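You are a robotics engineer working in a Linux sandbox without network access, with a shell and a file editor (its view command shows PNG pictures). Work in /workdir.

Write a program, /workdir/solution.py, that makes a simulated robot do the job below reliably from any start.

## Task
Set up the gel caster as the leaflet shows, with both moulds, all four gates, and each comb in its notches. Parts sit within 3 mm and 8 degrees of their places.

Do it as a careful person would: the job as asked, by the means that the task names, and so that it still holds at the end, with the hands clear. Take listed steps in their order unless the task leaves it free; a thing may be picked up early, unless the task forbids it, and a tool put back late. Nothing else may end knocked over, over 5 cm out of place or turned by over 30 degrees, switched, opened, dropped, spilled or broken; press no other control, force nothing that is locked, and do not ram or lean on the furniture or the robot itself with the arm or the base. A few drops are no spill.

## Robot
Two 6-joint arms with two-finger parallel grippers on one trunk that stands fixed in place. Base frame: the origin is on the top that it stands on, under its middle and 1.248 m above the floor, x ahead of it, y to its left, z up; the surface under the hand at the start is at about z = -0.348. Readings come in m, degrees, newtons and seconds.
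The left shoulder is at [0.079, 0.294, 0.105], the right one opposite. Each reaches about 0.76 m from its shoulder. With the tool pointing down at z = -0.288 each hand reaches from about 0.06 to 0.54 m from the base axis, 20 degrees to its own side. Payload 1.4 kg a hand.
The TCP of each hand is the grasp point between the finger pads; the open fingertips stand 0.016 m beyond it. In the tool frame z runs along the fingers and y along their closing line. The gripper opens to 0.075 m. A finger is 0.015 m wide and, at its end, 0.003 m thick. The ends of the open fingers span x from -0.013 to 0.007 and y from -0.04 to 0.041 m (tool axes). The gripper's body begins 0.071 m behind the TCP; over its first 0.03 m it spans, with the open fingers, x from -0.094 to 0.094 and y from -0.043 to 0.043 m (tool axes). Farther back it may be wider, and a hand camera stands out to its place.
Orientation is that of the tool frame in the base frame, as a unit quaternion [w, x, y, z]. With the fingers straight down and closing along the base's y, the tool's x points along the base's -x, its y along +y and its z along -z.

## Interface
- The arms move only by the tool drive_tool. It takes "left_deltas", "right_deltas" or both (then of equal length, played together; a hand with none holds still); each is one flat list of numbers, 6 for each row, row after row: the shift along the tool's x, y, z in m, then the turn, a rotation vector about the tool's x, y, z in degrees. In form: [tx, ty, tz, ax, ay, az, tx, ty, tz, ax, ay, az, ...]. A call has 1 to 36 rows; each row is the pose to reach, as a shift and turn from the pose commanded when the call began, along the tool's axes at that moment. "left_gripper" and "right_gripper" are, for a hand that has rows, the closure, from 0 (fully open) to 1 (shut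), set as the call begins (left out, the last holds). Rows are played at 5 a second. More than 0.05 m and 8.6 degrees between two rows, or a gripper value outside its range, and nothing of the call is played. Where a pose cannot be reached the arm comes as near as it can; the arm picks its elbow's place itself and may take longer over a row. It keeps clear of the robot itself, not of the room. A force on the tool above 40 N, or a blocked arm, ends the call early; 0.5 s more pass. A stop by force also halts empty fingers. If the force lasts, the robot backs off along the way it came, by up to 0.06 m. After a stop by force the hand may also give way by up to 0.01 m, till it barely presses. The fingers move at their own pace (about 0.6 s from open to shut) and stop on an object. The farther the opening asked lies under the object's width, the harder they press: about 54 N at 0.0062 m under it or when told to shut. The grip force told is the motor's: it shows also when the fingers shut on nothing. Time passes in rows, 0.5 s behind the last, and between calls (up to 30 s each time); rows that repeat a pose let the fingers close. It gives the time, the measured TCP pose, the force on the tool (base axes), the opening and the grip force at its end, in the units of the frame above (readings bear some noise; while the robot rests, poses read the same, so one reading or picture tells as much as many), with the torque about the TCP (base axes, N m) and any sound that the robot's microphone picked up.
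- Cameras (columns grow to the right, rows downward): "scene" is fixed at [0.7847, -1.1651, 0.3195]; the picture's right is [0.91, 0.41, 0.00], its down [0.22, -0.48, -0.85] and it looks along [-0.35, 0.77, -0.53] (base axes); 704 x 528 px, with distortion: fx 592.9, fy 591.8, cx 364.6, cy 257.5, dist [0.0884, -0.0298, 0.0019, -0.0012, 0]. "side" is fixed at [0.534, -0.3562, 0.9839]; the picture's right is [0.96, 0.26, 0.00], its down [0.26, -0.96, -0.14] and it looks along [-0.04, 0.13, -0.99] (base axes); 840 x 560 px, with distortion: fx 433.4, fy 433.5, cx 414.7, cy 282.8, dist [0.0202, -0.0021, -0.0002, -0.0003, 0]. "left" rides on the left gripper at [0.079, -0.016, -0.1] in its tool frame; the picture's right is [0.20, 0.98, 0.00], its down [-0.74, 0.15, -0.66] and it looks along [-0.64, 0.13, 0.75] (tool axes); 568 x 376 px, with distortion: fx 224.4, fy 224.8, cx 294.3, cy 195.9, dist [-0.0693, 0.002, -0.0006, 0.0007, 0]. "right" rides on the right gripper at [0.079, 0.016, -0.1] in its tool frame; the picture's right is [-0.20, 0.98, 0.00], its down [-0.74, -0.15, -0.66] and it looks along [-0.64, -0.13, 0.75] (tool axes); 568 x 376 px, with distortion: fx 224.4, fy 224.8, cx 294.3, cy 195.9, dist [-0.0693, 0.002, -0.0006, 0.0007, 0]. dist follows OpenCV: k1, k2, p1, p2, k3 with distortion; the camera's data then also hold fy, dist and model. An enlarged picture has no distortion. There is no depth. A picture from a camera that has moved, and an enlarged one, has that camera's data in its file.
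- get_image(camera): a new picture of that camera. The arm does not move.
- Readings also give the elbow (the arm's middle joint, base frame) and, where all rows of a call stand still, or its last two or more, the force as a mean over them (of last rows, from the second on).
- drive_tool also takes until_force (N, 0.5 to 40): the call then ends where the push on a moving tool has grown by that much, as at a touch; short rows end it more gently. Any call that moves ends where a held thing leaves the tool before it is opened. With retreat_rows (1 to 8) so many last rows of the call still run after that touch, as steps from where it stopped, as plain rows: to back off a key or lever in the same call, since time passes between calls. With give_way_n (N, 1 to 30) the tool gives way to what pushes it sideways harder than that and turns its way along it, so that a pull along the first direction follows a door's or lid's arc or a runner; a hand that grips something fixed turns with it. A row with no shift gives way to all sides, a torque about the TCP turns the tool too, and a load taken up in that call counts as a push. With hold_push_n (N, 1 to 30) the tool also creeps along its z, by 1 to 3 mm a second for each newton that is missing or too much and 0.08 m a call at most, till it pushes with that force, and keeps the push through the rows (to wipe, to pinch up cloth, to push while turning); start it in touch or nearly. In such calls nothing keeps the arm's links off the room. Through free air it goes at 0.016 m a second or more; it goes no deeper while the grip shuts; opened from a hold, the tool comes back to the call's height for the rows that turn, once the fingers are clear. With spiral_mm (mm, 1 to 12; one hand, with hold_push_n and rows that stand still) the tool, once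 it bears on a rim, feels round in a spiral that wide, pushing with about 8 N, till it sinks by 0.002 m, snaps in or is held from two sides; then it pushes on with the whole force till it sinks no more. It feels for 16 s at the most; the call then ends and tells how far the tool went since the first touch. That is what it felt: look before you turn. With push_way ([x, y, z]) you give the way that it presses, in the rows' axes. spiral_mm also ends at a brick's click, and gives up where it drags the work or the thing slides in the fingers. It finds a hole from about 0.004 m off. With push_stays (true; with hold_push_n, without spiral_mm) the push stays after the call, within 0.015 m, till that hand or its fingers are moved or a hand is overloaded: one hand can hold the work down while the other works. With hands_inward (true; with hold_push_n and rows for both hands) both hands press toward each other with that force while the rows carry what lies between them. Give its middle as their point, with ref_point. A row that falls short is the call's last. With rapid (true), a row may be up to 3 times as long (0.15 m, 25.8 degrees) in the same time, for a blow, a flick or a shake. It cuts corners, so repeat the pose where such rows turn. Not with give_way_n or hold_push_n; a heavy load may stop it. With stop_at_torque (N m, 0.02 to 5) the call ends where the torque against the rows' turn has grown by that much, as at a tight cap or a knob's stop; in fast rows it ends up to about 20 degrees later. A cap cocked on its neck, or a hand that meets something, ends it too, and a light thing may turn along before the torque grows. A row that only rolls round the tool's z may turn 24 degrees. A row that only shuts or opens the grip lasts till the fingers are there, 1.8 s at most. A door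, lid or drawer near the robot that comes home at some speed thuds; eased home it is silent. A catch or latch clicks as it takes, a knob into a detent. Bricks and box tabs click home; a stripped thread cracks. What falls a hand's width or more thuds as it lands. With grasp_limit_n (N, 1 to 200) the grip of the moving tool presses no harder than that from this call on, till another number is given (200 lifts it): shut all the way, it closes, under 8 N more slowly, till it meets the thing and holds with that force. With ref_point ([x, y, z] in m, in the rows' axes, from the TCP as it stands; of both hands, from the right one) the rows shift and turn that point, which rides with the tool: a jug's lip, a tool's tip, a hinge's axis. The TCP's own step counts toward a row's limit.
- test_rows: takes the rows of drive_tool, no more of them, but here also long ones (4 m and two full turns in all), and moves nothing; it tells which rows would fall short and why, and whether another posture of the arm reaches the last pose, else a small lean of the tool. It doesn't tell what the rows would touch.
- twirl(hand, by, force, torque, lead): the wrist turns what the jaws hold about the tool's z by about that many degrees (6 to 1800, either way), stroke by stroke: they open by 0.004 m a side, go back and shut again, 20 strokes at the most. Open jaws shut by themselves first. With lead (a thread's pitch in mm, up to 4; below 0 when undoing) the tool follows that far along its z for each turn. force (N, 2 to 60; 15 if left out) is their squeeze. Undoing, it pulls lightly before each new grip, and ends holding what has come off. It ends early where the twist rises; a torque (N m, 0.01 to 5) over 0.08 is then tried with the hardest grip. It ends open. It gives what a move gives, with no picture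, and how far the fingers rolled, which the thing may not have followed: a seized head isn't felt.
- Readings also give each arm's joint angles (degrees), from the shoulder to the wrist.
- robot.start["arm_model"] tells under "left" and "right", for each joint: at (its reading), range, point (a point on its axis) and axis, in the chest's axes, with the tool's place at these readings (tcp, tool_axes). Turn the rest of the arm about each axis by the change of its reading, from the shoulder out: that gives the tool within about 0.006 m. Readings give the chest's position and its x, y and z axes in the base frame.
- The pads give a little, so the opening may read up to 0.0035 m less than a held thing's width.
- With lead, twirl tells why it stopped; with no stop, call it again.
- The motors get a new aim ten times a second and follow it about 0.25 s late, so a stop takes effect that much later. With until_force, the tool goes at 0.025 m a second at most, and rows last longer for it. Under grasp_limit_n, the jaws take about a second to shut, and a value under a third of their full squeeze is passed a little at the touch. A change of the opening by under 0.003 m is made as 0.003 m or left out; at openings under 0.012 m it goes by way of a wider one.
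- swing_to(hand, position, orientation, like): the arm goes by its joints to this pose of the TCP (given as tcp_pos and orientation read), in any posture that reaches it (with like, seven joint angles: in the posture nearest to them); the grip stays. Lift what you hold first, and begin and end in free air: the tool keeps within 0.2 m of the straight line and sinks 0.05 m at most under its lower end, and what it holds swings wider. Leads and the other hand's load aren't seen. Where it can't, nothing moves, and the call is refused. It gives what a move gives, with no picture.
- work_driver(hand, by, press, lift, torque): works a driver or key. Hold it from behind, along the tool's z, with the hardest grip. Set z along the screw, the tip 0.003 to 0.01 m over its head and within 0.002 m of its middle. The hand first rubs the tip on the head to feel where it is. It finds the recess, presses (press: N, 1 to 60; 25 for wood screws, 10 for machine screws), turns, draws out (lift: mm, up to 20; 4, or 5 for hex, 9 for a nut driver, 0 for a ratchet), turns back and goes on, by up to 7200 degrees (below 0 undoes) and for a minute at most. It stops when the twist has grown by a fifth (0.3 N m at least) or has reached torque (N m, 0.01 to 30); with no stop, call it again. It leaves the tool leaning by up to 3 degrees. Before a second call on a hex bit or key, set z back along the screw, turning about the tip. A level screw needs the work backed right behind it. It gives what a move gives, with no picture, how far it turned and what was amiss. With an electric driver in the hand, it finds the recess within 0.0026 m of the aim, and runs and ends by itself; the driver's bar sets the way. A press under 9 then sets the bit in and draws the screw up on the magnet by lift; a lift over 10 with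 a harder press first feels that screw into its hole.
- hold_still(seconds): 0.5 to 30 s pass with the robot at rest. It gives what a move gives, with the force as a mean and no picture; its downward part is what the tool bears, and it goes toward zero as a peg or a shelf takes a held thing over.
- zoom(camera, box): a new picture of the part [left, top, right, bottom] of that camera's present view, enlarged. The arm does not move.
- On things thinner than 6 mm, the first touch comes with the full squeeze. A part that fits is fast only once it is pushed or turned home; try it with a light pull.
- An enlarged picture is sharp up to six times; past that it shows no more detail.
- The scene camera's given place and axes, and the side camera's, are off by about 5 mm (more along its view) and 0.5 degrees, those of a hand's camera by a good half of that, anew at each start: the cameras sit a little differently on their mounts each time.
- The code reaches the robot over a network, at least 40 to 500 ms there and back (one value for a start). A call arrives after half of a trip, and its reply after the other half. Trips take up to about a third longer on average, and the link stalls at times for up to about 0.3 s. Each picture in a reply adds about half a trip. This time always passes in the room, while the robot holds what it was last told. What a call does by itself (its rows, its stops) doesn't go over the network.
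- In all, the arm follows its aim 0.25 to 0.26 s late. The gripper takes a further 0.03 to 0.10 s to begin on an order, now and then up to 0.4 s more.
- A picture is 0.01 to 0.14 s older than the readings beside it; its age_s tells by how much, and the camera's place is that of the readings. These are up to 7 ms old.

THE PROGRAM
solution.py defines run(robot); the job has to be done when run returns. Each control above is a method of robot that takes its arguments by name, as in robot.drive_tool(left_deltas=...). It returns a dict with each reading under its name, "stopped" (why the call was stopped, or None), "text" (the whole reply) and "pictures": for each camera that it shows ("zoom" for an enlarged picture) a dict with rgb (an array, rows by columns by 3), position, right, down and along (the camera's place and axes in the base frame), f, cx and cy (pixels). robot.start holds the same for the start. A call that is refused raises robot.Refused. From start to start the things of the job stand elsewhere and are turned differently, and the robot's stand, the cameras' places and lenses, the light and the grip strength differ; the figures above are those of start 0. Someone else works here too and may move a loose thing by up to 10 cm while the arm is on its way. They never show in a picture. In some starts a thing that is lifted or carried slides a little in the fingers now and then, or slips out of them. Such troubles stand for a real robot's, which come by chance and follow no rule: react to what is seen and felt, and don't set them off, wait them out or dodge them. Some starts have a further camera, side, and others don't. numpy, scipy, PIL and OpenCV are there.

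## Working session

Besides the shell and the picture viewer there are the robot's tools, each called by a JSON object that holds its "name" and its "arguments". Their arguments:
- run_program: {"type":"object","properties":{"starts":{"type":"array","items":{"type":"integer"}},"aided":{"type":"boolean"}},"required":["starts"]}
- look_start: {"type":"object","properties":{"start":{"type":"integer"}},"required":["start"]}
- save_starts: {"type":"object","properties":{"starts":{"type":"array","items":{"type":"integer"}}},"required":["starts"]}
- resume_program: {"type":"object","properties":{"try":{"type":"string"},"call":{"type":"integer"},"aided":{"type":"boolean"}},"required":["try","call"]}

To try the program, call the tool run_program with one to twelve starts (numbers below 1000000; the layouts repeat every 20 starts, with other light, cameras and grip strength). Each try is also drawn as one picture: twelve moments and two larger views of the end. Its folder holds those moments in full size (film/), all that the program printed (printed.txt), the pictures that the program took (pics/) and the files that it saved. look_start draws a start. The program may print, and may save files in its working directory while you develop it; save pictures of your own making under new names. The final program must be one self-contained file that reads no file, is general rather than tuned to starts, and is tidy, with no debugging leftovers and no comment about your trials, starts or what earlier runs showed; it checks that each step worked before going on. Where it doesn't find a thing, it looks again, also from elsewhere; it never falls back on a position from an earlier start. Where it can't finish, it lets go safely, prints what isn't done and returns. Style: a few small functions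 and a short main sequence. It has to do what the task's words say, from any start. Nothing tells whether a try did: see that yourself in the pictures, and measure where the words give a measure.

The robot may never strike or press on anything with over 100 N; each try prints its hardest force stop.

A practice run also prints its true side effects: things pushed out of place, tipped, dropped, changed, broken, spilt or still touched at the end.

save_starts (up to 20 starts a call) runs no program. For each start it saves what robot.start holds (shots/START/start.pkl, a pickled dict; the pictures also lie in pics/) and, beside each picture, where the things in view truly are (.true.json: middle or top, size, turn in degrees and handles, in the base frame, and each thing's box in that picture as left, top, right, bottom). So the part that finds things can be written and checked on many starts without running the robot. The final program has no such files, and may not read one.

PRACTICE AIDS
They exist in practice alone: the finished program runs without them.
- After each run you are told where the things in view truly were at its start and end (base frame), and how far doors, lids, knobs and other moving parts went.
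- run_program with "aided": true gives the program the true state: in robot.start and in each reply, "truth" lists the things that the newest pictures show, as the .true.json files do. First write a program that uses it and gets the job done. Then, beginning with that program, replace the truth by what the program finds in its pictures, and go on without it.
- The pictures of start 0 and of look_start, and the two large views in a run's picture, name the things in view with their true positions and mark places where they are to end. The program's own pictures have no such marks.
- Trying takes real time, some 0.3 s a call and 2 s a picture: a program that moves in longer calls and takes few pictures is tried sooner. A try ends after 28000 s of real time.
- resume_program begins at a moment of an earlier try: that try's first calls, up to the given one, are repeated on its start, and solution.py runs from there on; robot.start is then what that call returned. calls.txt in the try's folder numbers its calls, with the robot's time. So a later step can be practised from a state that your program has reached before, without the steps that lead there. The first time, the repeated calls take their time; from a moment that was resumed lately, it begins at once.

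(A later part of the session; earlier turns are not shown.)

{"name": "run_program", "arguments": {"starts": [200,201,203,205,207,210,212,209,213,215], "aided": true}}

```text
start 200: the program ran to its end; ended at 159 s after 120 calls; force stops 0; side effects: none; picture: runs/021_start200/film.png
truly, at the start (base frame, m): gel mould middle [0.353, -0.155, -0.329], turned 90.0 degrees; casting gate middle [0.409, -0.28, -0.316], turned 90.0 degrees; coarse comb middle [0.409, 0.36, -0.315], turned 90.0 degrees; casting gate middle [0.365, -0.28, -0.316], turned 90.0 degrees; fine comb middle [0.365, 0.36, -0.315], turned 90.0 degrees; gel mould middle [0.353, 0.235, -0.329], turned 90.0 degrees; casting gate middle [0.321, -0.28, -0.316], turned 90.0 degrees; fine comb middle [0.277, 0.36, -0.315], turned 90.0 degrees; casting gate middle [0.277, -0.28, -0.316], turned 90.0 degrees; coarse comb middle [0.321, 0.36, -0.315], turned 90.0 degrees; foil cap middle [0.035, -0.225, -0.182], turned -85.0 degrees
truly, at the end (base frame, m): gel mould middle [0.353, -0.016, -0.315], turned 90.0 degrees; casting gate middle [0.409, -0.28, -0.316], turned 90.0 degrees; coarse comb middle [0.409, 0.36, -0.315], turned 90.0 degrees; casting gate middle [0.365, -0.28, -0.316], turned 90.0 degrees; fine comb middle [0.365, 0.36, -0.315], turned 90.0 degrees; gel mould middle [0.353, 0.096, -0.315], turned 90.0 degrees; casting gate middle [0.321, -0.28, -0.316], turned 90.0 degrees; fine comb middle [0.277, 0.36, -0.315], turned 90.0 degrees; casting gate middle [0.277, -0.28, -0.316], turned 90.0 degrees; coarse comb middle [0.321, 0.36, -0.315], turned 90.0 degrees; foil cap middle [0.035, -0.225, -0.182], turned -85.0 degrees; remote control middle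 [-0.02, -0.515, 0.01], turned -98.0 degrees; comb holder middle [0.343, 0.36, -0.328], turned 90.0 degrees; gate holder middle [0.343, -0.28, -0.334], turned 90.0 degrees
truly, parts that move: film box flap turns from 0 (shut) to 120 (open) degrees: 16 at the start, 16 to 16 on the way, 16 at the end; rear unit fourth drawer slides from 0 (shut) to 300 (open) mm: 0 at the start, 0 to 0 on the way, 0 at the end
INJECT mould travel call 55
Stopped: test over.
Not in place: gate, gate, gate, gate, coarse comb, fine comb, fine comb, coarse comb
notes ['#39 stopped in row 6 (right hand): the held thing left the tool; the commanded pose is now the', '#55 heard: thud']
looks 30 min score 0.69 median 0.75 real 347 cpu 47

start 201: the program ran to its end; ended at 136 s after 83 calls; force stops 0; side effects: none; picture: runs/021_start201/film.png
truly, at the start (base frame, m): gel mould middle [0.353, -0.155, -0.329], turned 90.0 degrees; casting gate middle [0.409, -0.28, -0.316], turned 90.0 degrees; coarse comb middle [0.409, 0.36, -0.315], turned 90.0 degrees; casting gate middle [0.365, -0.28, -0.316], turned 90.0 degrees; fine comb middle [0.365, 0.36, -0.315], turned 90.0 degrees; gel mould middle [0.353, 0.235, -0.329], turned 90.0 degrees; casting gate middle [0.321, -0.28, -0.316], turned 90.0 degrees; fine comb middle [0.277, 0.36, -0.315], turned 90.0 degrees; casting gate middle [0.277, -0.28, -0.316], turned 90.0 degrees; coarse comb middle [0.321, 0.36, -0.315], turned 90.0 degrees; foil cap middle [0.035, -0.225, -0.182], turned -85.0 degrees
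truly, at the end (base frame, m): gel mould middle [0.353, -0.016, -0.315], turned 90.0 degrees; casting gate middle [0.409, -0.28, -0.316], turned 90.0 degrees; coarse comb middle [0.409, 0.36, -0.315], turned 90.0 degrees; casting gate middle [0.365, -0.28, -0.316], turned 90.0 degrees; fine comb middle [0.365, 0.36, -0.315], turned 90.0 degrees; gel mould middle [0.353, 0.096, -0.315], turned 90.0 degrees; casting gate middle [0.321, -0.28, -0.316], turned 90.0 degrees; fine comb middle [0.277, 0.36, -0.315], turned 90.0 degrees; casting gate middle [0.277, -0.28, -0.316], turned 90.0 degrees; coarse comb middle [0.321, 0.36, -0.315], turned 90.0 degrees; foil cap middle [0.035, -0.225, -0.182], turned -85.0 degrees; remote control middle [-0.02, -0.515, 0.01], turned -98.0 degrees; comb holder middle [0.343, 0.36, -0.328], turned 90.0 degrees; gate holder middle [0.343, -0.28, -0.334], turned 90.0 degrees
truly, parts that move: film box flap turns from 0 (shut) to 120 (open) degrees: 16 at the start, 16 to 16 on the way, 16 at the end; rear unit fourth drawer slides from 0 (shut) to 300 (open) mm: 0 at the start, 0 to 0 on the way, 0 at the end
INJECT mould seat call 47
Stopped: test over.
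Not in place: gate, gate, gate, gate, coarse comb, fine comb, fine comb, coarse comb
notes []
looks 18 min score 0.73 median 0.78 real 278 cpu 39

start 203: the program ran to its end; ended at 195 s after 107 calls; force stops 0; side effects: none; picture: runs/021_start203/film.png
truly, at the start (base frame, m): gel mould middle [0.353, -0.155, -0.329], turned 90.0 degrees; casting gate middle [0.409, -0.28, -0.316], turned 90.0 degrees; coarse comb middle [0.409, 0.36, -0.315], turned 90.0 degrees; casting gate middle [0.365, -0.28, -0.316], turned 90.0 degrees; fine comb middle [0.365, 0.36, -0.315], turned 90.0 degrees; gel mould middle [0.353, 0.235, -0.329], turned 90.0 degrees; casting gate middle [0.321, -0.28, -0.316], turned 90.0 degrees; fine comb middle [0.277, 0.36, -0.315], turned 90.0 degrees; casting gate middle [0.277, -0.28, -0.316], turned 90.0 degrees; coarse comb middle [0.321, 0.36, -0.315], turned 90.0 degrees; foil cap middle [0.035, -0.225, -0.182], turned -85.0 degrees
truly, at the end (base frame, m): gel mould middle [0.353, -0.016, -0.315], turned 90.0 degrees; casting gate middle [0.409, -0.28, -0.316], turned 90.0 degrees; coarse comb middle [0.409, 0.36, -0.315], turned 90.0 degrees; casting gate middle [0.365, -0.28, -0.316], turned 90.0 degrees; fine comb middle [0.365, 0.36, -0.315], turned 90.0 degrees; gel mould middle [0.353, 0.096, -0.315], turned 90.0 degrees; casting gate middle [0.321, -0.28, -0.316], turned 90.0 degrees; fine comb middle [0.277, 0.36, -0.315], turned 90.0 degrees; casting gate middle [0.277, -0.28, -0.316], turned 90.0 degrees; coarse comb middle [0.321, 0.36, -0.315], turned 90.0 degrees; foil cap middle [0.035, -0.225, -0.182], turned -85.0 degrees; remote control middle [-0.02, -0.515, 0.01], turned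 -98.0 degrees; comb holder middle [0.343, 0.36, -0.328], turned 90.0 degrees; gate holder middle [0.343, -0.28, -0.334], turned 90.0 degrees
truly, parts that move: film box flap turns from 0 (shut) to 120 (open) degrees: 16 at the start, 16 to 16 on the way, 16 at the end
INJECT mould lift call 41
Stopped: test over.
Not in place: gate, gate, gate, gate, coarse comb, fine comb, fine comb, coarse comb
notes []
looks 27 min score 0.70 median 0.76 real 358 cpu 42

start 205: the program ran to its end; ended at 307 s after 204 calls; force stops 0; side effects: none; picture: runs/021_start205/film.png
truly, at the start (base frame, m): gel mould middle [0.353, -0.155, -0.329], turned 90.0 degrees; casting gate middle [0.409, -0.28, -0.316], turned 90.0 degrees; coarse comb middle [0.409, 0.36, -0.315], turned 90.0 degrees; casting gate middle [0.365, -0.28, -0.316], turned 90.0 degrees; fine comb middle [0.365, 0.36, -0.315], turned 90.0 degrees; gel mould middle [0.353, 0.235, -0.329], turned 90.0 degrees; casting gate middle [0.321, -0.28, -0.316], turned 90.0 degrees; fine comb middle [0.277, 0.36, -0.315], turned 90.0 degrees; casting gate middle [0.277, -0.28, -0.316], turned 90.0 degrees; coarse comb middle [0.321, 0.36, -0.315], turned 90.0 degrees; foil cap middle [0.035, -0.225, -0.182], turned -85.0 degrees
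truly, at the end (base frame, m): gel mould middle [0.353, -0.016, -0.315], turned 90.0 degrees; casting gate middle [0.407, -0.016, -0.31], turned 90.0 degrees; coarse comb middle [0.409, 0.36, -0.315], turned 90.0 degrees; casting gate middle [0.299, -0.016, -0.31], turned 90.0 degrees; fine comb middle [0.365, 0.36, -0.315], turned 90.0 degrees; gel mould middle [0.353, 0.096, -0.315], turned 90.0 degrees; casting gate middle [0.3, 0.096, -0.31], turned 90.0 degrees; fine comb middle [0.277, 0.36, -0.315], turned 90.0 degrees; casting gate middle [0.407, 0.095, -0.31], turned 90.0 degrees; coarse comb middle [0.321, 0.36, -0.315], turned 90.0 degrees; foil cap middle [0.035, -0.225, -0.182], turned -85.0 degrees; remote control middle [-0.02, -0.515, 0.01], turned -98.0 degrees; comb holder middle [0.343, 0.36, -0.328], turned 90.0 degrees; gate holder middle [0.346, -0.281, -0.334], turned 90.0 degrees
truly, parts that move: film box flap turns from 0 (shut) to 120 (open) degrees: 16 at the start, 16 to 16 on the way, 16 at the end; rear unit fourth drawer slides from 0 (shut) to 300 (open) mm: 0 at the start, 0 to 0 on the way, 0 at the end
INJECT gate seat call 109
Stopped: test over.
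Not in place: coarse comb, fine comb, fine comb, coarse comb
notes []
looks 63 min score 0.69 median 0.75 real 565 cpu 71

start 207: the program ran to its end; ended at 637 s after 265 calls; force stops 0; side effects: none; picture: runs/021_start207/film.png
truly, at the start (base frame, m): gel mould middle [0.353, -0.155, -0.329], turned 90.0 degrees; casting gate middle [0.409, -0.28, -0.316], turned 90.0 degrees; coarse comb middle [0.409, 0.36, -0.315], turned 90.0 degrees; casting gate middle [0.365, -0.28, -0.316], turned 90.0 degrees; fine comb middle [0.365, 0.36, -0.315], turned 90.0 degrees; gel mould middle [0.353, 0.235, -0.329], turned 90.0 degrees; casting gate middle [0.321, -0.28, -0.316], turned 90.0 degrees; fine comb middle [0.277, 0.36, -0.315], turned 90.0 degrees; casting gate middle [0.277, -0.28, -0.316], turned 90.0 degrees; coarse comb middle [0.321, 0.36, -0.315], turned 90.0 degrees; foil cap middle [0.035, -0.225, -0.182], turned -85.0 degrees
truly, at the end (base frame, m): gel mould middle [0.353, -0.016, -0.315], turned 90.0 degrees; casting gate middle [0.299, -0.016, -0.31], turned 90.0 degrees; coarse comb middle [0.409, 0.36, -0.315], turned 90.0 degrees; casting gate middle [0.504, 0.101, -0.302], turned 96.0 degrees; fine comb middle [0.365, 0.36, -0.315], turned 90.0 degrees; gel mould middle [0.353, 0.096, -0.315], turned 90.0 degrees; casting gate middle [0.462, 0.097, -0.289], turned 96.0 degrees; fine comb middle [0.277, 0.36, -0.315], turned 90.0 degrees; casting gate middle [0.259, -0.28, -0.341], turned 93.0 degrees; coarse comb middle [0.321, 0.36, -0.315], turned 90.0 degrees; foil cap middle [0.035, -0.225, -0.182], turned -85.0 degrees; remote control middle [-0.02, -0.515, 0.01], turned -98.0 degrees; comb holder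 middle [0.343, 0.36, -0.328], turned 90.0 degrees
truly, parts that move: film box flap turns from 0 (shut) to 120 (open) degrees: 16 at the start, 16 to 16 on the way, 16 at the end
INJECT gate lift call 105
Stopped: the gates keep going astray.
Not in place: gate, gate, gate, coarse comb, fine comb, fine comb, coarse comb
notes ['refined gate rack 0.64>0.78', 'refined gate rack 0.54>0.73', 'refined gate rack 0.65>0.71', '#161 find caster', '#171 find caster', '#181 find caster', '#191 find caster', '#201 find caster', '#211 find caster', '#221 find caster', '#231 find caster', '#241 find caster']
looks 57 min score 0.49 median 0.73 real 1133 cpu 222

start 210: the program ran to its end; ended at 182 s after 116 calls; force stops 1, the hardest at 44 N; side effects: none; picture: runs/021_start210/film.png
truly, at the start (base frame, m): gel mould middle [0.353, -0.155, -0.329], turned 90.0 degrees; casting gate middle [0.409, -0.28, -0.316], turned 90.0 degrees; coarse comb middle [0.409, 0.36, -0.315], turned 90.0 degrees; casting gate middle [0.365, -0.28, -0.316], turned 90.0 degrees; fine comb middle [0.365, 0.36, -0.315], turned 90.0 degrees; gel mould middle [0.353, 0.235, -0.329], turned 90.0 degrees; casting gate middle [0.321, -0.28, -0.316], turned 90.0 degrees; fine comb middle [0.277, 0.36, -0.315], turned 90.0 degrees; casting gate middle [0.277, -0.28, -0.316], turned 90.0 degrees; coarse comb middle [0.321, 0.36, -0.315], turned 90.0 degrees; foil cap middle [0.035, -0.225, -0.182], turned -85.0 degrees
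truly, at the end (base frame, m): gel mould middle [0.353, -0.016, -0.315], turned 90.0 degrees; casting gate middle [0.409, -0.28, -0.316], turned 90.0 degrees; coarse comb middle [0.409, 0.36, -0.315], turned 90.0 degrees; casting gate middle [0.365, -0.28, -0.316], turned 90.0 degrees; fine comb middle [0.365, 0.36, -0.315], turned 90.0 degrees; gel mould middle [0.353, 0.096, -0.315], turned 90.0 degrees; casting gate middle [0.321, -0.28, -0.316], turned 90.0 degrees; fine comb middle [0.277, 0.36, -0.315], turned 90.0 degrees; casting gate middle [0.28, -0.278, -0.316], turned 90.0 degrees; coarse comb middle [0.321, 0.36, -0.315], turned 90.0 degrees; foil cap middle [0.035, -0.225, -0.182], turned -85.0 degrees; remote control middle [-0.02, -0.515, 0.01], turned -98.0 degrees; gate holder middle [0.343, -0.28, -0.334], turned 90.0 degrees; comb holder middle [0.343, 0.36, -0.328], turned 90.0 degrees
truly, parts that move: film box flap turns from 0 (shut) to 120 (open) degrees: 16 at the start, 16 to 16 on the way, 16 at the end
Stopped: injected: does not go in.
Not in place: gate, gate, gate, gate, coarse comb, fine comb, fine comb, coarse comb
notes ['#112 stopped in row 8 (right hand): the force on the tool passed its limit at 44 N (the reading', '#113 stops so far: 1, the hardest at 44 N', '#114 stops so far: 1, the hardest at 44 N', '#115 stops so far: 1, the hardest at 44 N', '#116 stops so far: 1, the hardest at 44 N']
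looks 29 min score 0.68 median 0.76 real 363 cpu 50

start 212: the program ran to its end; ended at 272 s after 147 calls; force stops 0; side effects: none; picture: runs/021_start212/film.png
truly, at the start (base frame, m): gel mould middle [0.353, -0.155, -0.329], turned 90.0 degrees; casting gate middle [0.409, -0.28, -0.316], turned 90.0 degrees; coarse comb middle [0.409, 0.36, -0.315], turned 90.0 degrees; casting gate middle [0.365, -0.28, -0.316], turned 90.0 degrees; fine comb middle [0.365, 0.36, -0.315], turned 90.0 degrees; gel mould middle [0.353, 0.235, -0.329], turned 90.0 degrees; casting gate middle [0.321, -0.28, -0.316], turned 90.0 degrees; fine comb middle [0.277, 0.36, -0.315], turned 90.0 degrees; casting gate middle [0.277, -0.28, -0.316], turned 90.0 degrees; coarse comb middle [0.321, 0.36, -0.315], turned 90.0 degrees; foil cap middle [0.035, -0.225, -0.182], turned -85.0 degrees
truly, at the end (base frame, m): gel mould middle [0.353, -0.016, -0.315], turned 90.0 degrees; casting gate middle [0.41, -0.28, -0.316], turned 90.0 degrees; coarse comb middle [0.409, 0.36, -0.315], turned 90.0 degrees; casting gate middle [0.366, -0.28, -0.316], turned 90.0 degrees; fine comb middle [0.365, 0.36, -0.315], turned 90.0 degrees; gel mould middle [0.353, 0.096, -0.315], turned 90.0 degrees; casting gate middle [0.322, -0.28, -0.316], turned 90.0 degrees; fine comb middle [0.277, 0.36, -0.315], turned 90.0 degrees; casting gate middle [0.293, -0.28, -0.321], turned 90.0 degrees; coarse comb middle [0.321, 0.36, -0.315], turned 90.0 degrees; foil cap middle [0.035, -0.225, -0.182], turned -85.0 degrees; remote control middle [-0.02, -0.515, 0.01], turned -98.0 degrees; comb holder middle [0.343, 0.36, -0.328], turned 90.0 degrees; gate holder middle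 [0.344, -0.28, -0.334], turned 90.0 degrees
truly, parts that move: film box flap turns from 0 (shut) to 120 (open) degrees: 16 at the start, 16 to 16 on the way, 16 at the end; rear unit fourth drawer slides from 0 (shut) to 300 (open) mm: 0 at the start, 0 to 0 on the way, 0 at the end
INJECT gate travel call 105
Stopped: the gate is nowhere to be seen.
Not in place: gate, gate, gate, gate, coarse comb, fine comb, fine comb, coarse comb
notes ['refined gate rack 0.63>0.68', 'refined gate rack 0.65>0.69', '#110 find gate']
looks 28 min score 0.67 median 0.73 real 449 cpu 62

start 209: the program ran to its end; ended at 401 s after 216 calls; force stops 0; side effects: none; picture: runs/021_start209/film.png
truly, at the start (base frame, m): gel mould middle [0.297, 0.205, 0.019], turned -90.0 degrees; casting gate middle [0.241, 0.33, 0.032], turned -90.0 degrees; coarse comb middle [0.241, -0.31, 0.033], turned -90.0 degrees; casting gate middle [0.285, 0.33, 0.032], turned -90.0 degrees; fine comb middle [0.285, -0.31, 0.033], turned -90.0 degrees; gel mould middle [0.297, -0.185, 0.019], turned -90.0 degrees; casting gate middle [0.329, 0.33, 0.032], turned -90.0 degrees; fine comb middle [0.373, -0.31, 0.033], turned -90.0 degrees; casting gate middle [0.373, 0.33, 0.032], turned -90.0 degrees; coarse comb middle [0.329, -0.31, 0.033], turned -90.0 degrees; comb holder middle [0.307, -0.31, 0.02], turned -90.0 degrees; gate holder middle [0.307, 0.33, 0.014], turned -90.0 degrees; foil cap middle [0.615, 0.275, 0.166], turned 95.0 degrees; gel caster middle [0.288, 0.01, 0.023], turned -90.0 degrees; gel kit tray middle [0.307, 0.01, 0.006], turned -90.0 degrees; conical flask middle [0.615, 0.275, 0.088], turned 95.0 degrees
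truly, at the end (base frame, m): gel mould middle [0.297, 0.066, 0.033], turned -90.0 degrees; casting gate middle [0.241, 0.33, 0.032], turned -90.0 degrees; coarse comb middle [0.297, -0.046, 0.046], turned -90.0 degrees; casting gate middle [0.285, 0.33, 0.032], turned -90.0 degrees; fine comb middle [0.328, -0.047, 0.046], turned -90.0 degrees; gel mould middle [0.297, -0.046, 0.033], turned -90.0 degrees; casting gate middle [0.329, 0.33, 0.032], turned -90.0 degrees; fine comb middle [0.297, 0.066, 0.046], turned -90.0 degrees; casting gate middle [0.373, 0.33, 0.032], turned -90.0 degrees; coarse comb middle [0.329, 0.063, 0.046], turned -89.0 degrees; comb holder middle [0.315, -0.31, 0.02], turned -90.0 degrees; gate holder middle [0.307, 0.33, 0.014], turned -90.0 degrees; foil cap middle [0.615, 0.275, 0.166], turned 95.0 degrees; conical flask middle [0.615, 0.275, 0.088], turned 95.0 degrees; gel caster middle [0.288, 0.01, 0.023], turned -90.0 degrees; gel kit tray middle [0.307, 0.01, 0.006], turned -90.0 degrees
truly, parts that move: film box flap turns from 0 (shut) to 120 (open) degrees: 16 at the start, 16 to 16 on the way, 16 at the end; rear unit fourth drawer slides from 0 (shut) to 300 (open) mm: 0 at the start, 0 to 0 on the way, 0 at the end
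INJECT comb seat call 118
Not in place: gate, gate, gate, gate
notes []
looks 68 min score 0.72 median 0.75 real 679 cpu 102

start 213: the program ran to its end; ended at 480 s after 250 calls; force stops 5, the hardest at 53 N; side effects: none; picture: runs/021_start213/film.png
truly, at the start (base frame, m): gel mould middle [0.353, -0.155, -0.329], turned 90.0 degrees; casting gate middle [0.409, -0.28, -0.316], turned 90.0 degrees; coarse comb middle [0.409, 0.36, -0.315], turned 90.0 degrees; casting gate middle [0.365, -0.28, -0.316], turned 90.0 degrees; fine comb middle [0.365, 0.36, -0.315], turned 90.0 degrees; gel mould middle [0.353, 0.235, -0.329], turned 90.0 degrees; casting gate middle [0.321, -0.28, -0.316], turned 90.0 degrees; fine comb middle [0.277, 0.36, -0.315], turned 90.0 degrees; casting gate middle [0.277, -0.28, -0.316], turned 90.0 degrees; coarse comb middle [0.321, 0.36, -0.315], turned 90.0 degrees; foil cap middle [0.035, -0.225, -0.182], turned -85.0 degrees
truly, at the end (base frame, m): gel mould middle [0.354, -0.015, -0.315], turned 90.0 degrees; casting gate middle [0.409, -0.28, -0.316], turned 90.0 degrees; coarse comb middle [0.442, 0.369, -0.315], turned 87.0 degrees; casting gate middle [0.365, -0.28, -0.316], turned 90.0 degrees; fine comb middle [0.398, 0.371, -0.315], turned 87.0 degrees; gel mould middle [0.353, 0.097, -0.315], turned 90.0 degrees; casting gate middle [0.321, -0.28, -0.316], turned 90.0 degrees; fine comb middle [0.311, 0.377, -0.315], turned 87.0 degrees; casting gate middle [0.277, -0.28, -0.316], turned 90.0 degrees; coarse comb middle [0.357, 0.376, -0.309], turned 87.0 degrees; foil cap middle [0.035, -0.225, -0.182], turned -85.0 degrees; remote control middle [-0.02, -0.515, 0.01],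 turned -98.0 degrees; comb holder middle [0.376, 0.372, -0.328], turned 87.0 degrees; gate holder middle [0.343, -0.28, -0.334], turned 90.0 degrees
truly, parts that move: film box flap turns from 0 (shut) to 120 (open) degrees: 16 at the start, 16 to 16 on the way, 16 at the end
INJECT comb lift call 105
Stopped: the combs keep going astray.
Not in place: gate, gate, gate, gate, coarse comb, fine comb, fine comb, coarse comb
notes ['refined comb rack 0.65>0.69', 'refined comb rack 0.66>0.71', 'refined comb rack 0.65>0.70', 'refined comb rack 0.59>0.69', '#123 stopped in row 5 (left hand): the force on the tool passed its limit at 49 N (the readings', 'refined comb rack 0.65>0.71', '#125 stopped in row 8 (left hand): the force on the tool passed its limit at 50 N (the readings', 'refined comb rack 0.59>0.63', '#127 stops so far: 2, the hardest at 50 N', '#128 stops so far: 2, the hardest at 50 N', '#128 find comb rack', '#129 stops so far: 2, the hardest at 50 N']
looks 55 min score 0.54 median 0.70 real 802 cpu 173

start 215: the program ran to its end; ended at 366 s after 218 calls; force stops 0; side effects: none; picture: runs/021_start215/film.png
truly, at the start (base frame, m): gel mould middle [0.353, -0.155, -0.329], turned 90.0 degrees; casting gate middle [0.409, -0.28, -0.316], turned 90.0 degrees; coarse comb middle [0.409, 0.36, -0.315], turned 90.0 degrees; casting gate middle [0.365, -0.28, -0.316], turned 90.0 degrees; fine comb middle [0.365, 0.36, -0.315], turned 90.0 degrees; gel mould middle [0.353, 0.235, -0.329], turned 90.0 degrees; casting gate middle [0.321, -0.28, -0.316], turned 90.0 degrees; fine comb middle [0.277, 0.36, -0.315], turned 90.0 degrees; casting gate middle [0.277, -0.28, -0.316], turned 90.0 degrees; coarse comb middle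 [0.321, 0.36, -0.315], turned 90.0 degrees; foil cap middle [0.035, -0.225, -0.182], turned -85.0 degrees
truly, at the end (base frame, m): gel mould middle [0.353, -0.016, -0.315], turned 90.0 degrees; casting gate middle [0.407, -0.015, -0.31], turned 90.0 degrees; coarse comb middle [0.409, 0.36, -0.315], turned 90.0 degrees; casting gate middle [0.299, -0.016, -0.31], turned 90.0 degrees; fine comb middle [0.365, 0.36, -0.315], turned 90.0 degrees; gel mould middle [0.353, 0.096, -0.315], turned 90.0 degrees; casting gate middle [0.3, 0.097, -0.31], turned 90.0 degrees; fine comb middle [0.277, 0.36, -0.315], turned 90.0 degrees; casting gate middle [0.406, 0.096, -0.31], turned 90.0 degrees; coarse comb middle [0.321, 0.36, -0.315], turned 90.0 degrees; foil cap middle [0.035, -0.225, -0.182], turned -85.0 degrees; remote control middle [-0.02, -0.515, 0.01], turned -98.0 degrees; comb holder middle [0.343, 0.36, -0.328], turned 90.0 degrees; gate holder middle [0.346, -0.28, -0.334], turned 90.0 degrees
truly, parts that move: film box flap turns from 0 (shut) to 120 (open) degrees: 16 at the start, 16 to 16 on the way, 16 at the end; rear unit fourth drawer slides from 0 (shut) to 300 (open) mm: 0 at the start, 0 to 0 on the way, 0 at the end
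INJECT gate askew call 115
Stopped: test over.
Not in place: coarse comb, fine comb, fine comb, coarse comb
notes []
looks 70 min score 0.70 median 0.77 real 619 cpu 72
```

```bash
cd /workdir; grep -A1 "#3[89] " runs/021_start200/log.txt | cut -c1-120; sed -n '/INJECT/,$p' runs/021_start207/log.txt | cut -c1-135 | grep -v '^   #' | head -64
```

```text
   #38 t48 r rows 5 d [-1.2 -0.9 -30.0 0.0 0.0 0.0] F [0.3 -0.4 -2.4] w 57.8 g 17  
PLACE right [-56.0 0.0 14.0]
   #39 t50 r rows 6 d [-1.8 -2.1 -60.2 -0.0 0.0 0.0] F [-0.2 0.2 -1.5] w 49.6 g 0 stopped in row 6 (right hand): the hel
RELEASE mould [-1.0 2.3 88.0 0.4 0.4 0.3]
--
notes ['#39 stopped in row 6 (right hand): the held thing left the tool; the commanded pose is now the', '#55 heard: thu
looks 30 min score 0.69 median 0.75 real 347 cpu 47
INJECT gate lift call 105
RELEASE gate rack [-0.8 1.3 29.7 0.5 -0.0 -0.6]
    refined 0.64 -> 0.78
 L28 #108 r gate rack sc 0.78 corr [6.4 1.7 -5.4] base [334.9 -287.1 86.8]
    measure 0.78 [-1.0 -0.3 1.2 -6.8 0.4 -0.2]
PICK right gate [400.8 -290.7 -332.1] lean -5
 L29 #112 r gate rack sc 0.73 corr [2.9 2.4 -2.6] base [340.3 -279.0 86.3] hand [3.8 1.0 -54.5 -2.4 -0.9 -0.5]
 L30 #114 r gate rack sc 0.69 corr [2.8 2.6 -2.7] base [340.3 -278.9 86.4] hand [-1.6 4.3 -24.4 -0.8 0.0 -0.2]
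 L31 #116 r gate rack sc 0.69 corr [3.7 2.6 -2.9] base [340.8 -278.5 86.3] hand [-1.9 -0.6 -27.3 0.5 -0.0 -0.1]
 L32 #118 r gate rack sc 0.71 corr [3.4 2.8 -3.2] base [340.5 -279.3 86.2] hand [-0.3 -1.1 1.1 0.4 0.0 -0.1]
    measure 0.71 [0.6 -0.3 -0.4 -0.5 -0.3 -0.1]
PLACE right [-56.0 53.5 17.0]
 L33 #124 r caster sc 0.74 corr [-1.6 2.6 -1.2] base [354.4 35.3 86.4]
    held 0.75 [-1.0 -2.8 47.1 2.2 0.8 5.7] slid [0.2 0.0 0.3 -0.2 -0.0 0.0]
 L34 #126 r caster sc 0.73 corr [-1.4 2.7 -1.1] base [354.5 34.7 86.3]
    held 0.74 [1.9 3.2 28.6 1.1 -0.7 0.4] slid [0.1 0.0 0.3 -0.2 0.1 0.1]
 L35 #128 r caster sc 0.73 corr [-1.4 2.6 -1.0] base [354.3 35.2 86.3]
    held 0.73 [0.6 -1.2 29.0 -0.4 -0.1 -0.1] slid [0.4 -0.0 0.1 -0.1 -0.1 0.1]
 L36 #130 r caster sc 0.72 corr [-1.3 2.6 -1.0] base [354.8 34.8 86.2]
    held 0.75 [-0.6 1.3 28.2 0.3 0.2 -0.1] slid [0.4 -0.0 0.0 -0.1 -0.0 0.2]
 L37 #132 r caster sc 0.73 corr [-1.1 2.7 -1.1] base [354.8 34.7 86.2]
    held 0.73 [0.4 -0.0 28.9 -0.1 -0.2 0.0] slid [0.4 -0.0 0.0 -0.1 -0.0 0.2]
 L38 #134 r caster sc 0.72 corr [-1.5 2.6 -1.0] base [354.7 35.0 86.2]
    held 0.72 [-0.2 0.4 20.8 -0.2 -0.2 -0.0] slid [0.2 0.0 0.5 -0.2 -0.1 0.1]
 L39 #136 r caster sc 0.73 corr [-1.0 2.6 -1.0] base [354.4 35.3 86.2]
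    held 0.73 [-0.0 -0.2 11.9 -0.2 -0.0 0.1] slid [0.1 -0.0 0.2 -0.2 0.1 0.2]
 L40 #138 r caster sc 0.73 corr [-1.0 2.7 -1.0] base [354.5 34.6 86.1]
    held 0.70 [0.7 -0.5 5.9 -0.2 -0.2 0.1] slid [0.3 -0.0 0.0 -0.1 0.0 0.3]
 L41 #140 r caster sc 0.74 corr [-0.7 2.7 -1.0] base [355.2 33.8 86.1]
    held 0.66 [-0.1 0.0 -0.5 0.3 0.1 0.2] slid [0.3 -0.1 -0.1 -0.1 -0.0 0.4]
RELEASE caster [-0.1 0.0 -0.5 0.3 0.1 0.2]
 L42 #143 r caster sc 0.74 corr [-2.1 2.5 -0.9] base [356.4 34.2 86.0]
    measure 0.73 [0.0 -0.0 0.1 -0.2 -0.6 0.1]
PICK right gate [275.1 -275.6 -331.1] lean -25
    refined 0.54 -> 0.73
 L43 #147 r gate rack sc 0.73 corr [7.6 2.9 -3.1] base [331.9 -288.3 85.3] hand [-35.9 -13.9 -58.5 1.4 0.5 0.1]
 L44 #149 r gate rack sc 0.69 corr [9.2 2.3 -3.0] base [333.0 -288.5 85.6] hand [-14.0 -2.9 -23.6 0.1 -0.4 -1.0]
    refined 0.65 -> 0.71
 L45 #151 r gate rack sc 0.71 corr [9.3 2.0 -3.2] base [333.8 -290.5 85.2] hand [-0.8 -2.9 -0.5 -0.9 0.8 0.5]
    measure 0.73 [1.2 -0.9 -0.8 -2.1 -0.9 1.0]
 L46 #153 r gate rack sc 0.71 corr [9.0 1.9 -3.5] base [334.6 -290.6 85.3] hand [1.6 2.3 0.5 -0.1 0.2 0.3]
    measure 0.72 [1.5 -1.0 -1.1 -2.5 -0.8 1.0]
 L47 #155 r gate rack sc 0.70 corr [9.4 1.6 -3.5] base [333.6 -288.3 85.8] hand [0.0 -0.9 -0.5 0.2 0.4 -0.2]
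    measure 0.70 [2.0 -1.0 -1.5 -2.4 -1.1 1.1]
PLACE right [56.0 -53.5 17.0]
 L48 #161 r caster sc 0.56 corr [9.4 1.6 -3.5] base [356.4 34.2 86.0]
FIND caster
 C6 left caster True sc 0.70 vote 0.75 guess [-14 -23   1   0] got [ -1 -14   1   2]
PLACE right [56.0 -53.5 17.0]
 L49 #171 r caster sc 0.55 corr [9.4 1.6 -3.5] base [367.2 39.0 92.5]
FIND caster
 C7 left caster True sc 0.69 vote 0.74 guess [  2 -15   1   0] got [  0 -14   1   3]
PLACE right [56.0 -53.5 17.0]
 L50 #181 r caster sc 0.55 corr [9.4 1.6 -3.5] base [367.0 40.4 92.5]
FIND caster
 C8 left caster True sc 0.68 vote 0.72 guess [  2 -15   1   0] got [  0 -14   1   3]
PLACE right [56.0 -53.5 17.0]
 L51 #191 r caster sc 0.55 corr [9.4 1.6 -3.5] base [367.5 40.2 92.5]
FIND caster
 C9 left caster True sc 0.70 vote 0.73 guess [  2 -15   1   0] got [  0 -14   1   3]
PLACE right [56.0 -53.5 17.0]
 L52 #201 r caster sc 0.53 corr [9.4 1.6 -3.5] base [367.2 40.5 92.6]
FIND caster
 C10 left caster True sc 0.70 vote 0.71 guess [  2 -15   1   0] got [  0 -14   1   3]
```

```bash
cd /workdir && sed -n '/INJECT/,$p' runs/021_start213/log.txt | cut -c1-150 | head -40; grep -A8 "RELEASE" runs/021_start209/log.txt | grep "measure\|RELEASE" | cut -c1-100
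```

```text
INJECT comb lift call 105
RELEASE comb rack [-0.9 3.4 27.6 0.1 -0.0 -0.0]
   #106 t160 l rows 2 d [0.0 0.0 0.0 0.0 -0.0 0.0] F [0.4 0.1 -1.2] w 23.2 g 0  
   #107 t161 l rows 2 d [-0.1 -0.1 -2.4 0.0 -0.0 0.0] F [0.0 0.3 -1.6] w 23.2 g 0  
    refined 0.65 -> 0.69
 L29 #108 l comb rack sc 0.69 corr [0.2 -1.8 -2.1] base [339.3 362.5 90.3]
    measure 0.55 [-0.4 -1.2 0.1 -6.7 -0.0 0.3]
   #109 t164 l rows 3 d [-0.9 -0.6 -17.1 -0.0 0.0 0.0] F [-0.8 0.4 -2.3] w 23.2 g 0  
   #110 t166 l rows 3 d [-0.7 0.6 -7.5 -6.3 0.1 0.1] F [0.4 -0.9 -1.9] w 23.2 g 0  
 L30 #111 l comb rack sc 0.70 corr [1.1 -1.8 -2.2] base [339.3 362.3 90.4]
    measure 0.58 [0.8 3.5 3.4 -9.1 -6.2 0.6]
PICK left coarse comb [313.7 362.9 -317.1] lean -5
   #112 t170 l rows 2 d [0.0 -0.0 0.0 0.0 -0.0 -0.0] F [0.3 0.2 -2.3] w 23.2 g 0  
   #113 t171 l rows 3 d [-2.7 -3.5 -1.7 -3.3 5.4 0.0] F [0.4 0.8 1.5] w 23.2 g 0  
 L31 #114 l comb rack sc 0.70 corr [1.4 -1.9 -2.1] base [338.7 360.8 90.3] hand [1.2 11.6 -55.3 -0.2 -0.8 0.0]
    redness 0.87 coarse comb
   #115 t175 l rows 9 d [-1.4 -6.5 29.8 0.2 0.8 -0.0] F [-0.1 0.4 1.5] w 23.2 g 0  
    refined 0.66 -> 0.71
 L32 #116 l comb rack sc 0.71 corr [0.6 -2.0 -2.5] base [337.3 361.5 90.2] hand [0.6 10.3 -23.9 5.9 -0.0 -1.5]
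   #117 t179 l rows 9 d [0.1 -3.7 -0.7 -5.9 0.0 1.5] F [0.9 -0.2 1.3] w 23.2 g 0  
 L33 #118 l comb rack sc 0.70 corr [1.3 -1.9 -2.1] base [336.5 361.9 90.6] hand [0.9 8.7 -25.3 0.3 -0.0 0.3]
   #119 t182 l rows 6 d [-1.9 -7.6 25.6 -0.3 0.0 -0.3] F [0.2 -0.1 1.7] w 23.2 g 0  
    refined 0.65 -> 0.70
 L34 #120 l comb rack sc 0.70 corr [0.8 -1.8 -2.5] base [335.8 363.3 90.7] hand [1.1 2.1 0.9 7.2 -0.1 1.6]
    measure 0.60 [-0.8 -5.1 -12.6 -13.9 -17.0 3.7]
   #121 t186 l rows 11 d [-6.9 0.6 14.0 -7.5 16.9 -2.9] F [-11.5 -12.7 24.9] w 23.2 g 0  
    refined 0.59 -> 0.69
 L35 #122 l comb rack sc 0.69 corr [1.9 -1.4 -0.6] base [341.8 364.0 90.9] hand [10.3 2.7 -10.2 5.8 5.1 2.8]
    measure 0.63 [0.6 -13.8 -15.9 -21.0 3.1 1.5]
   #123 t190 l rows 14 d [-3.2 4.2 16.8 -7.1 -24.8 -2.4] F [-5.3 -3.5 7.1] w 23.2 g 0 stopped in row 5 (left hand): the force on the tool passed its l
    refined 0.65 -> 0.71
 L36 #124 l comb rack sc 0.71 corr [1.9 -1.6 -0.3] base [344.1 366.2 90.8] hand [-0.8 -1.5 -17.7 6.7 18.4 1.3]
    measure 0.65 [-4.0 -12.2 -20.3 -23.6 10.9 0.9]
   #125 t193 l rows 14 d [-7.7 0.1 20.2 -7.1 -26.0 -1.6] F [-3.8 -0.9 6.3] w 22.8 g 0 stopped in row 8 (left hand): the force on the tool passed its l
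    refined 0.59 -> 0.63
 L37 #126 l comb rack sc 0.63 corr [4.5 -1.7 -0.4] base [345.4 366.3 91.2] hand [5.9 0.4 -21.4 0.1 6.3 0.0]
    measure 0.53 [-3.3 -12.4 -20.3 -22.4 10.9 0.7]
   #127 t197 l rows 2 d [-0.0 0.0 0.0 0.0 0.0 -0.0] F [-1.2 -0.3 0.6] w 0.0 g 0  stops so far: 2, the hardest at 50 N
   #128 t198 l rows 2 d [0.0 0.0 0.0 0.0 0.0 -0.0] F [0.5 -0.7 2.8] w 22.8 g 0  stops so far: 2, the hardest at 50 N
FIND comb rack
RELEASE caster [0.2 -0.2 0.2 0.0 -0.0 -0.3]
    measure 0.78 [0.1 -0.3 0.3 -0.0 -0.0 -0.2]
RELEASE caster [0.0 0.4 0.4 -0.1 -0.0 0.2]
    measure 0.76 [-0.1 0.4 0.4 -0.0 0.0 0.1]
RELEASE caster [-1.6 0.2 27.8 0.6 0.3 0.1]
    measure 0.82 [-2.1 -0.4 0.1 -0.6 -0.0 0.3]
RELEASE caster [1.0 -0.8 0.5 0.3 -0.3 0.2]
    measure 0.80 [0.6 -0.2 -0.2 0.0 -0.5 0.1]
RELEASE caster [-0.2 -0.1 -0.2 0.3 -0.2 0.1]
    measure 0.82 [-0.2 0.0 0.0 -0.0 0.2 -0.1]
RELEASE caster [0.8 -0.9 0.5 -0.3 -0.4 0.0]
    measure 0.79 [0.2 -0.4 -0.2 -0.1 0.1 -0.0]
```

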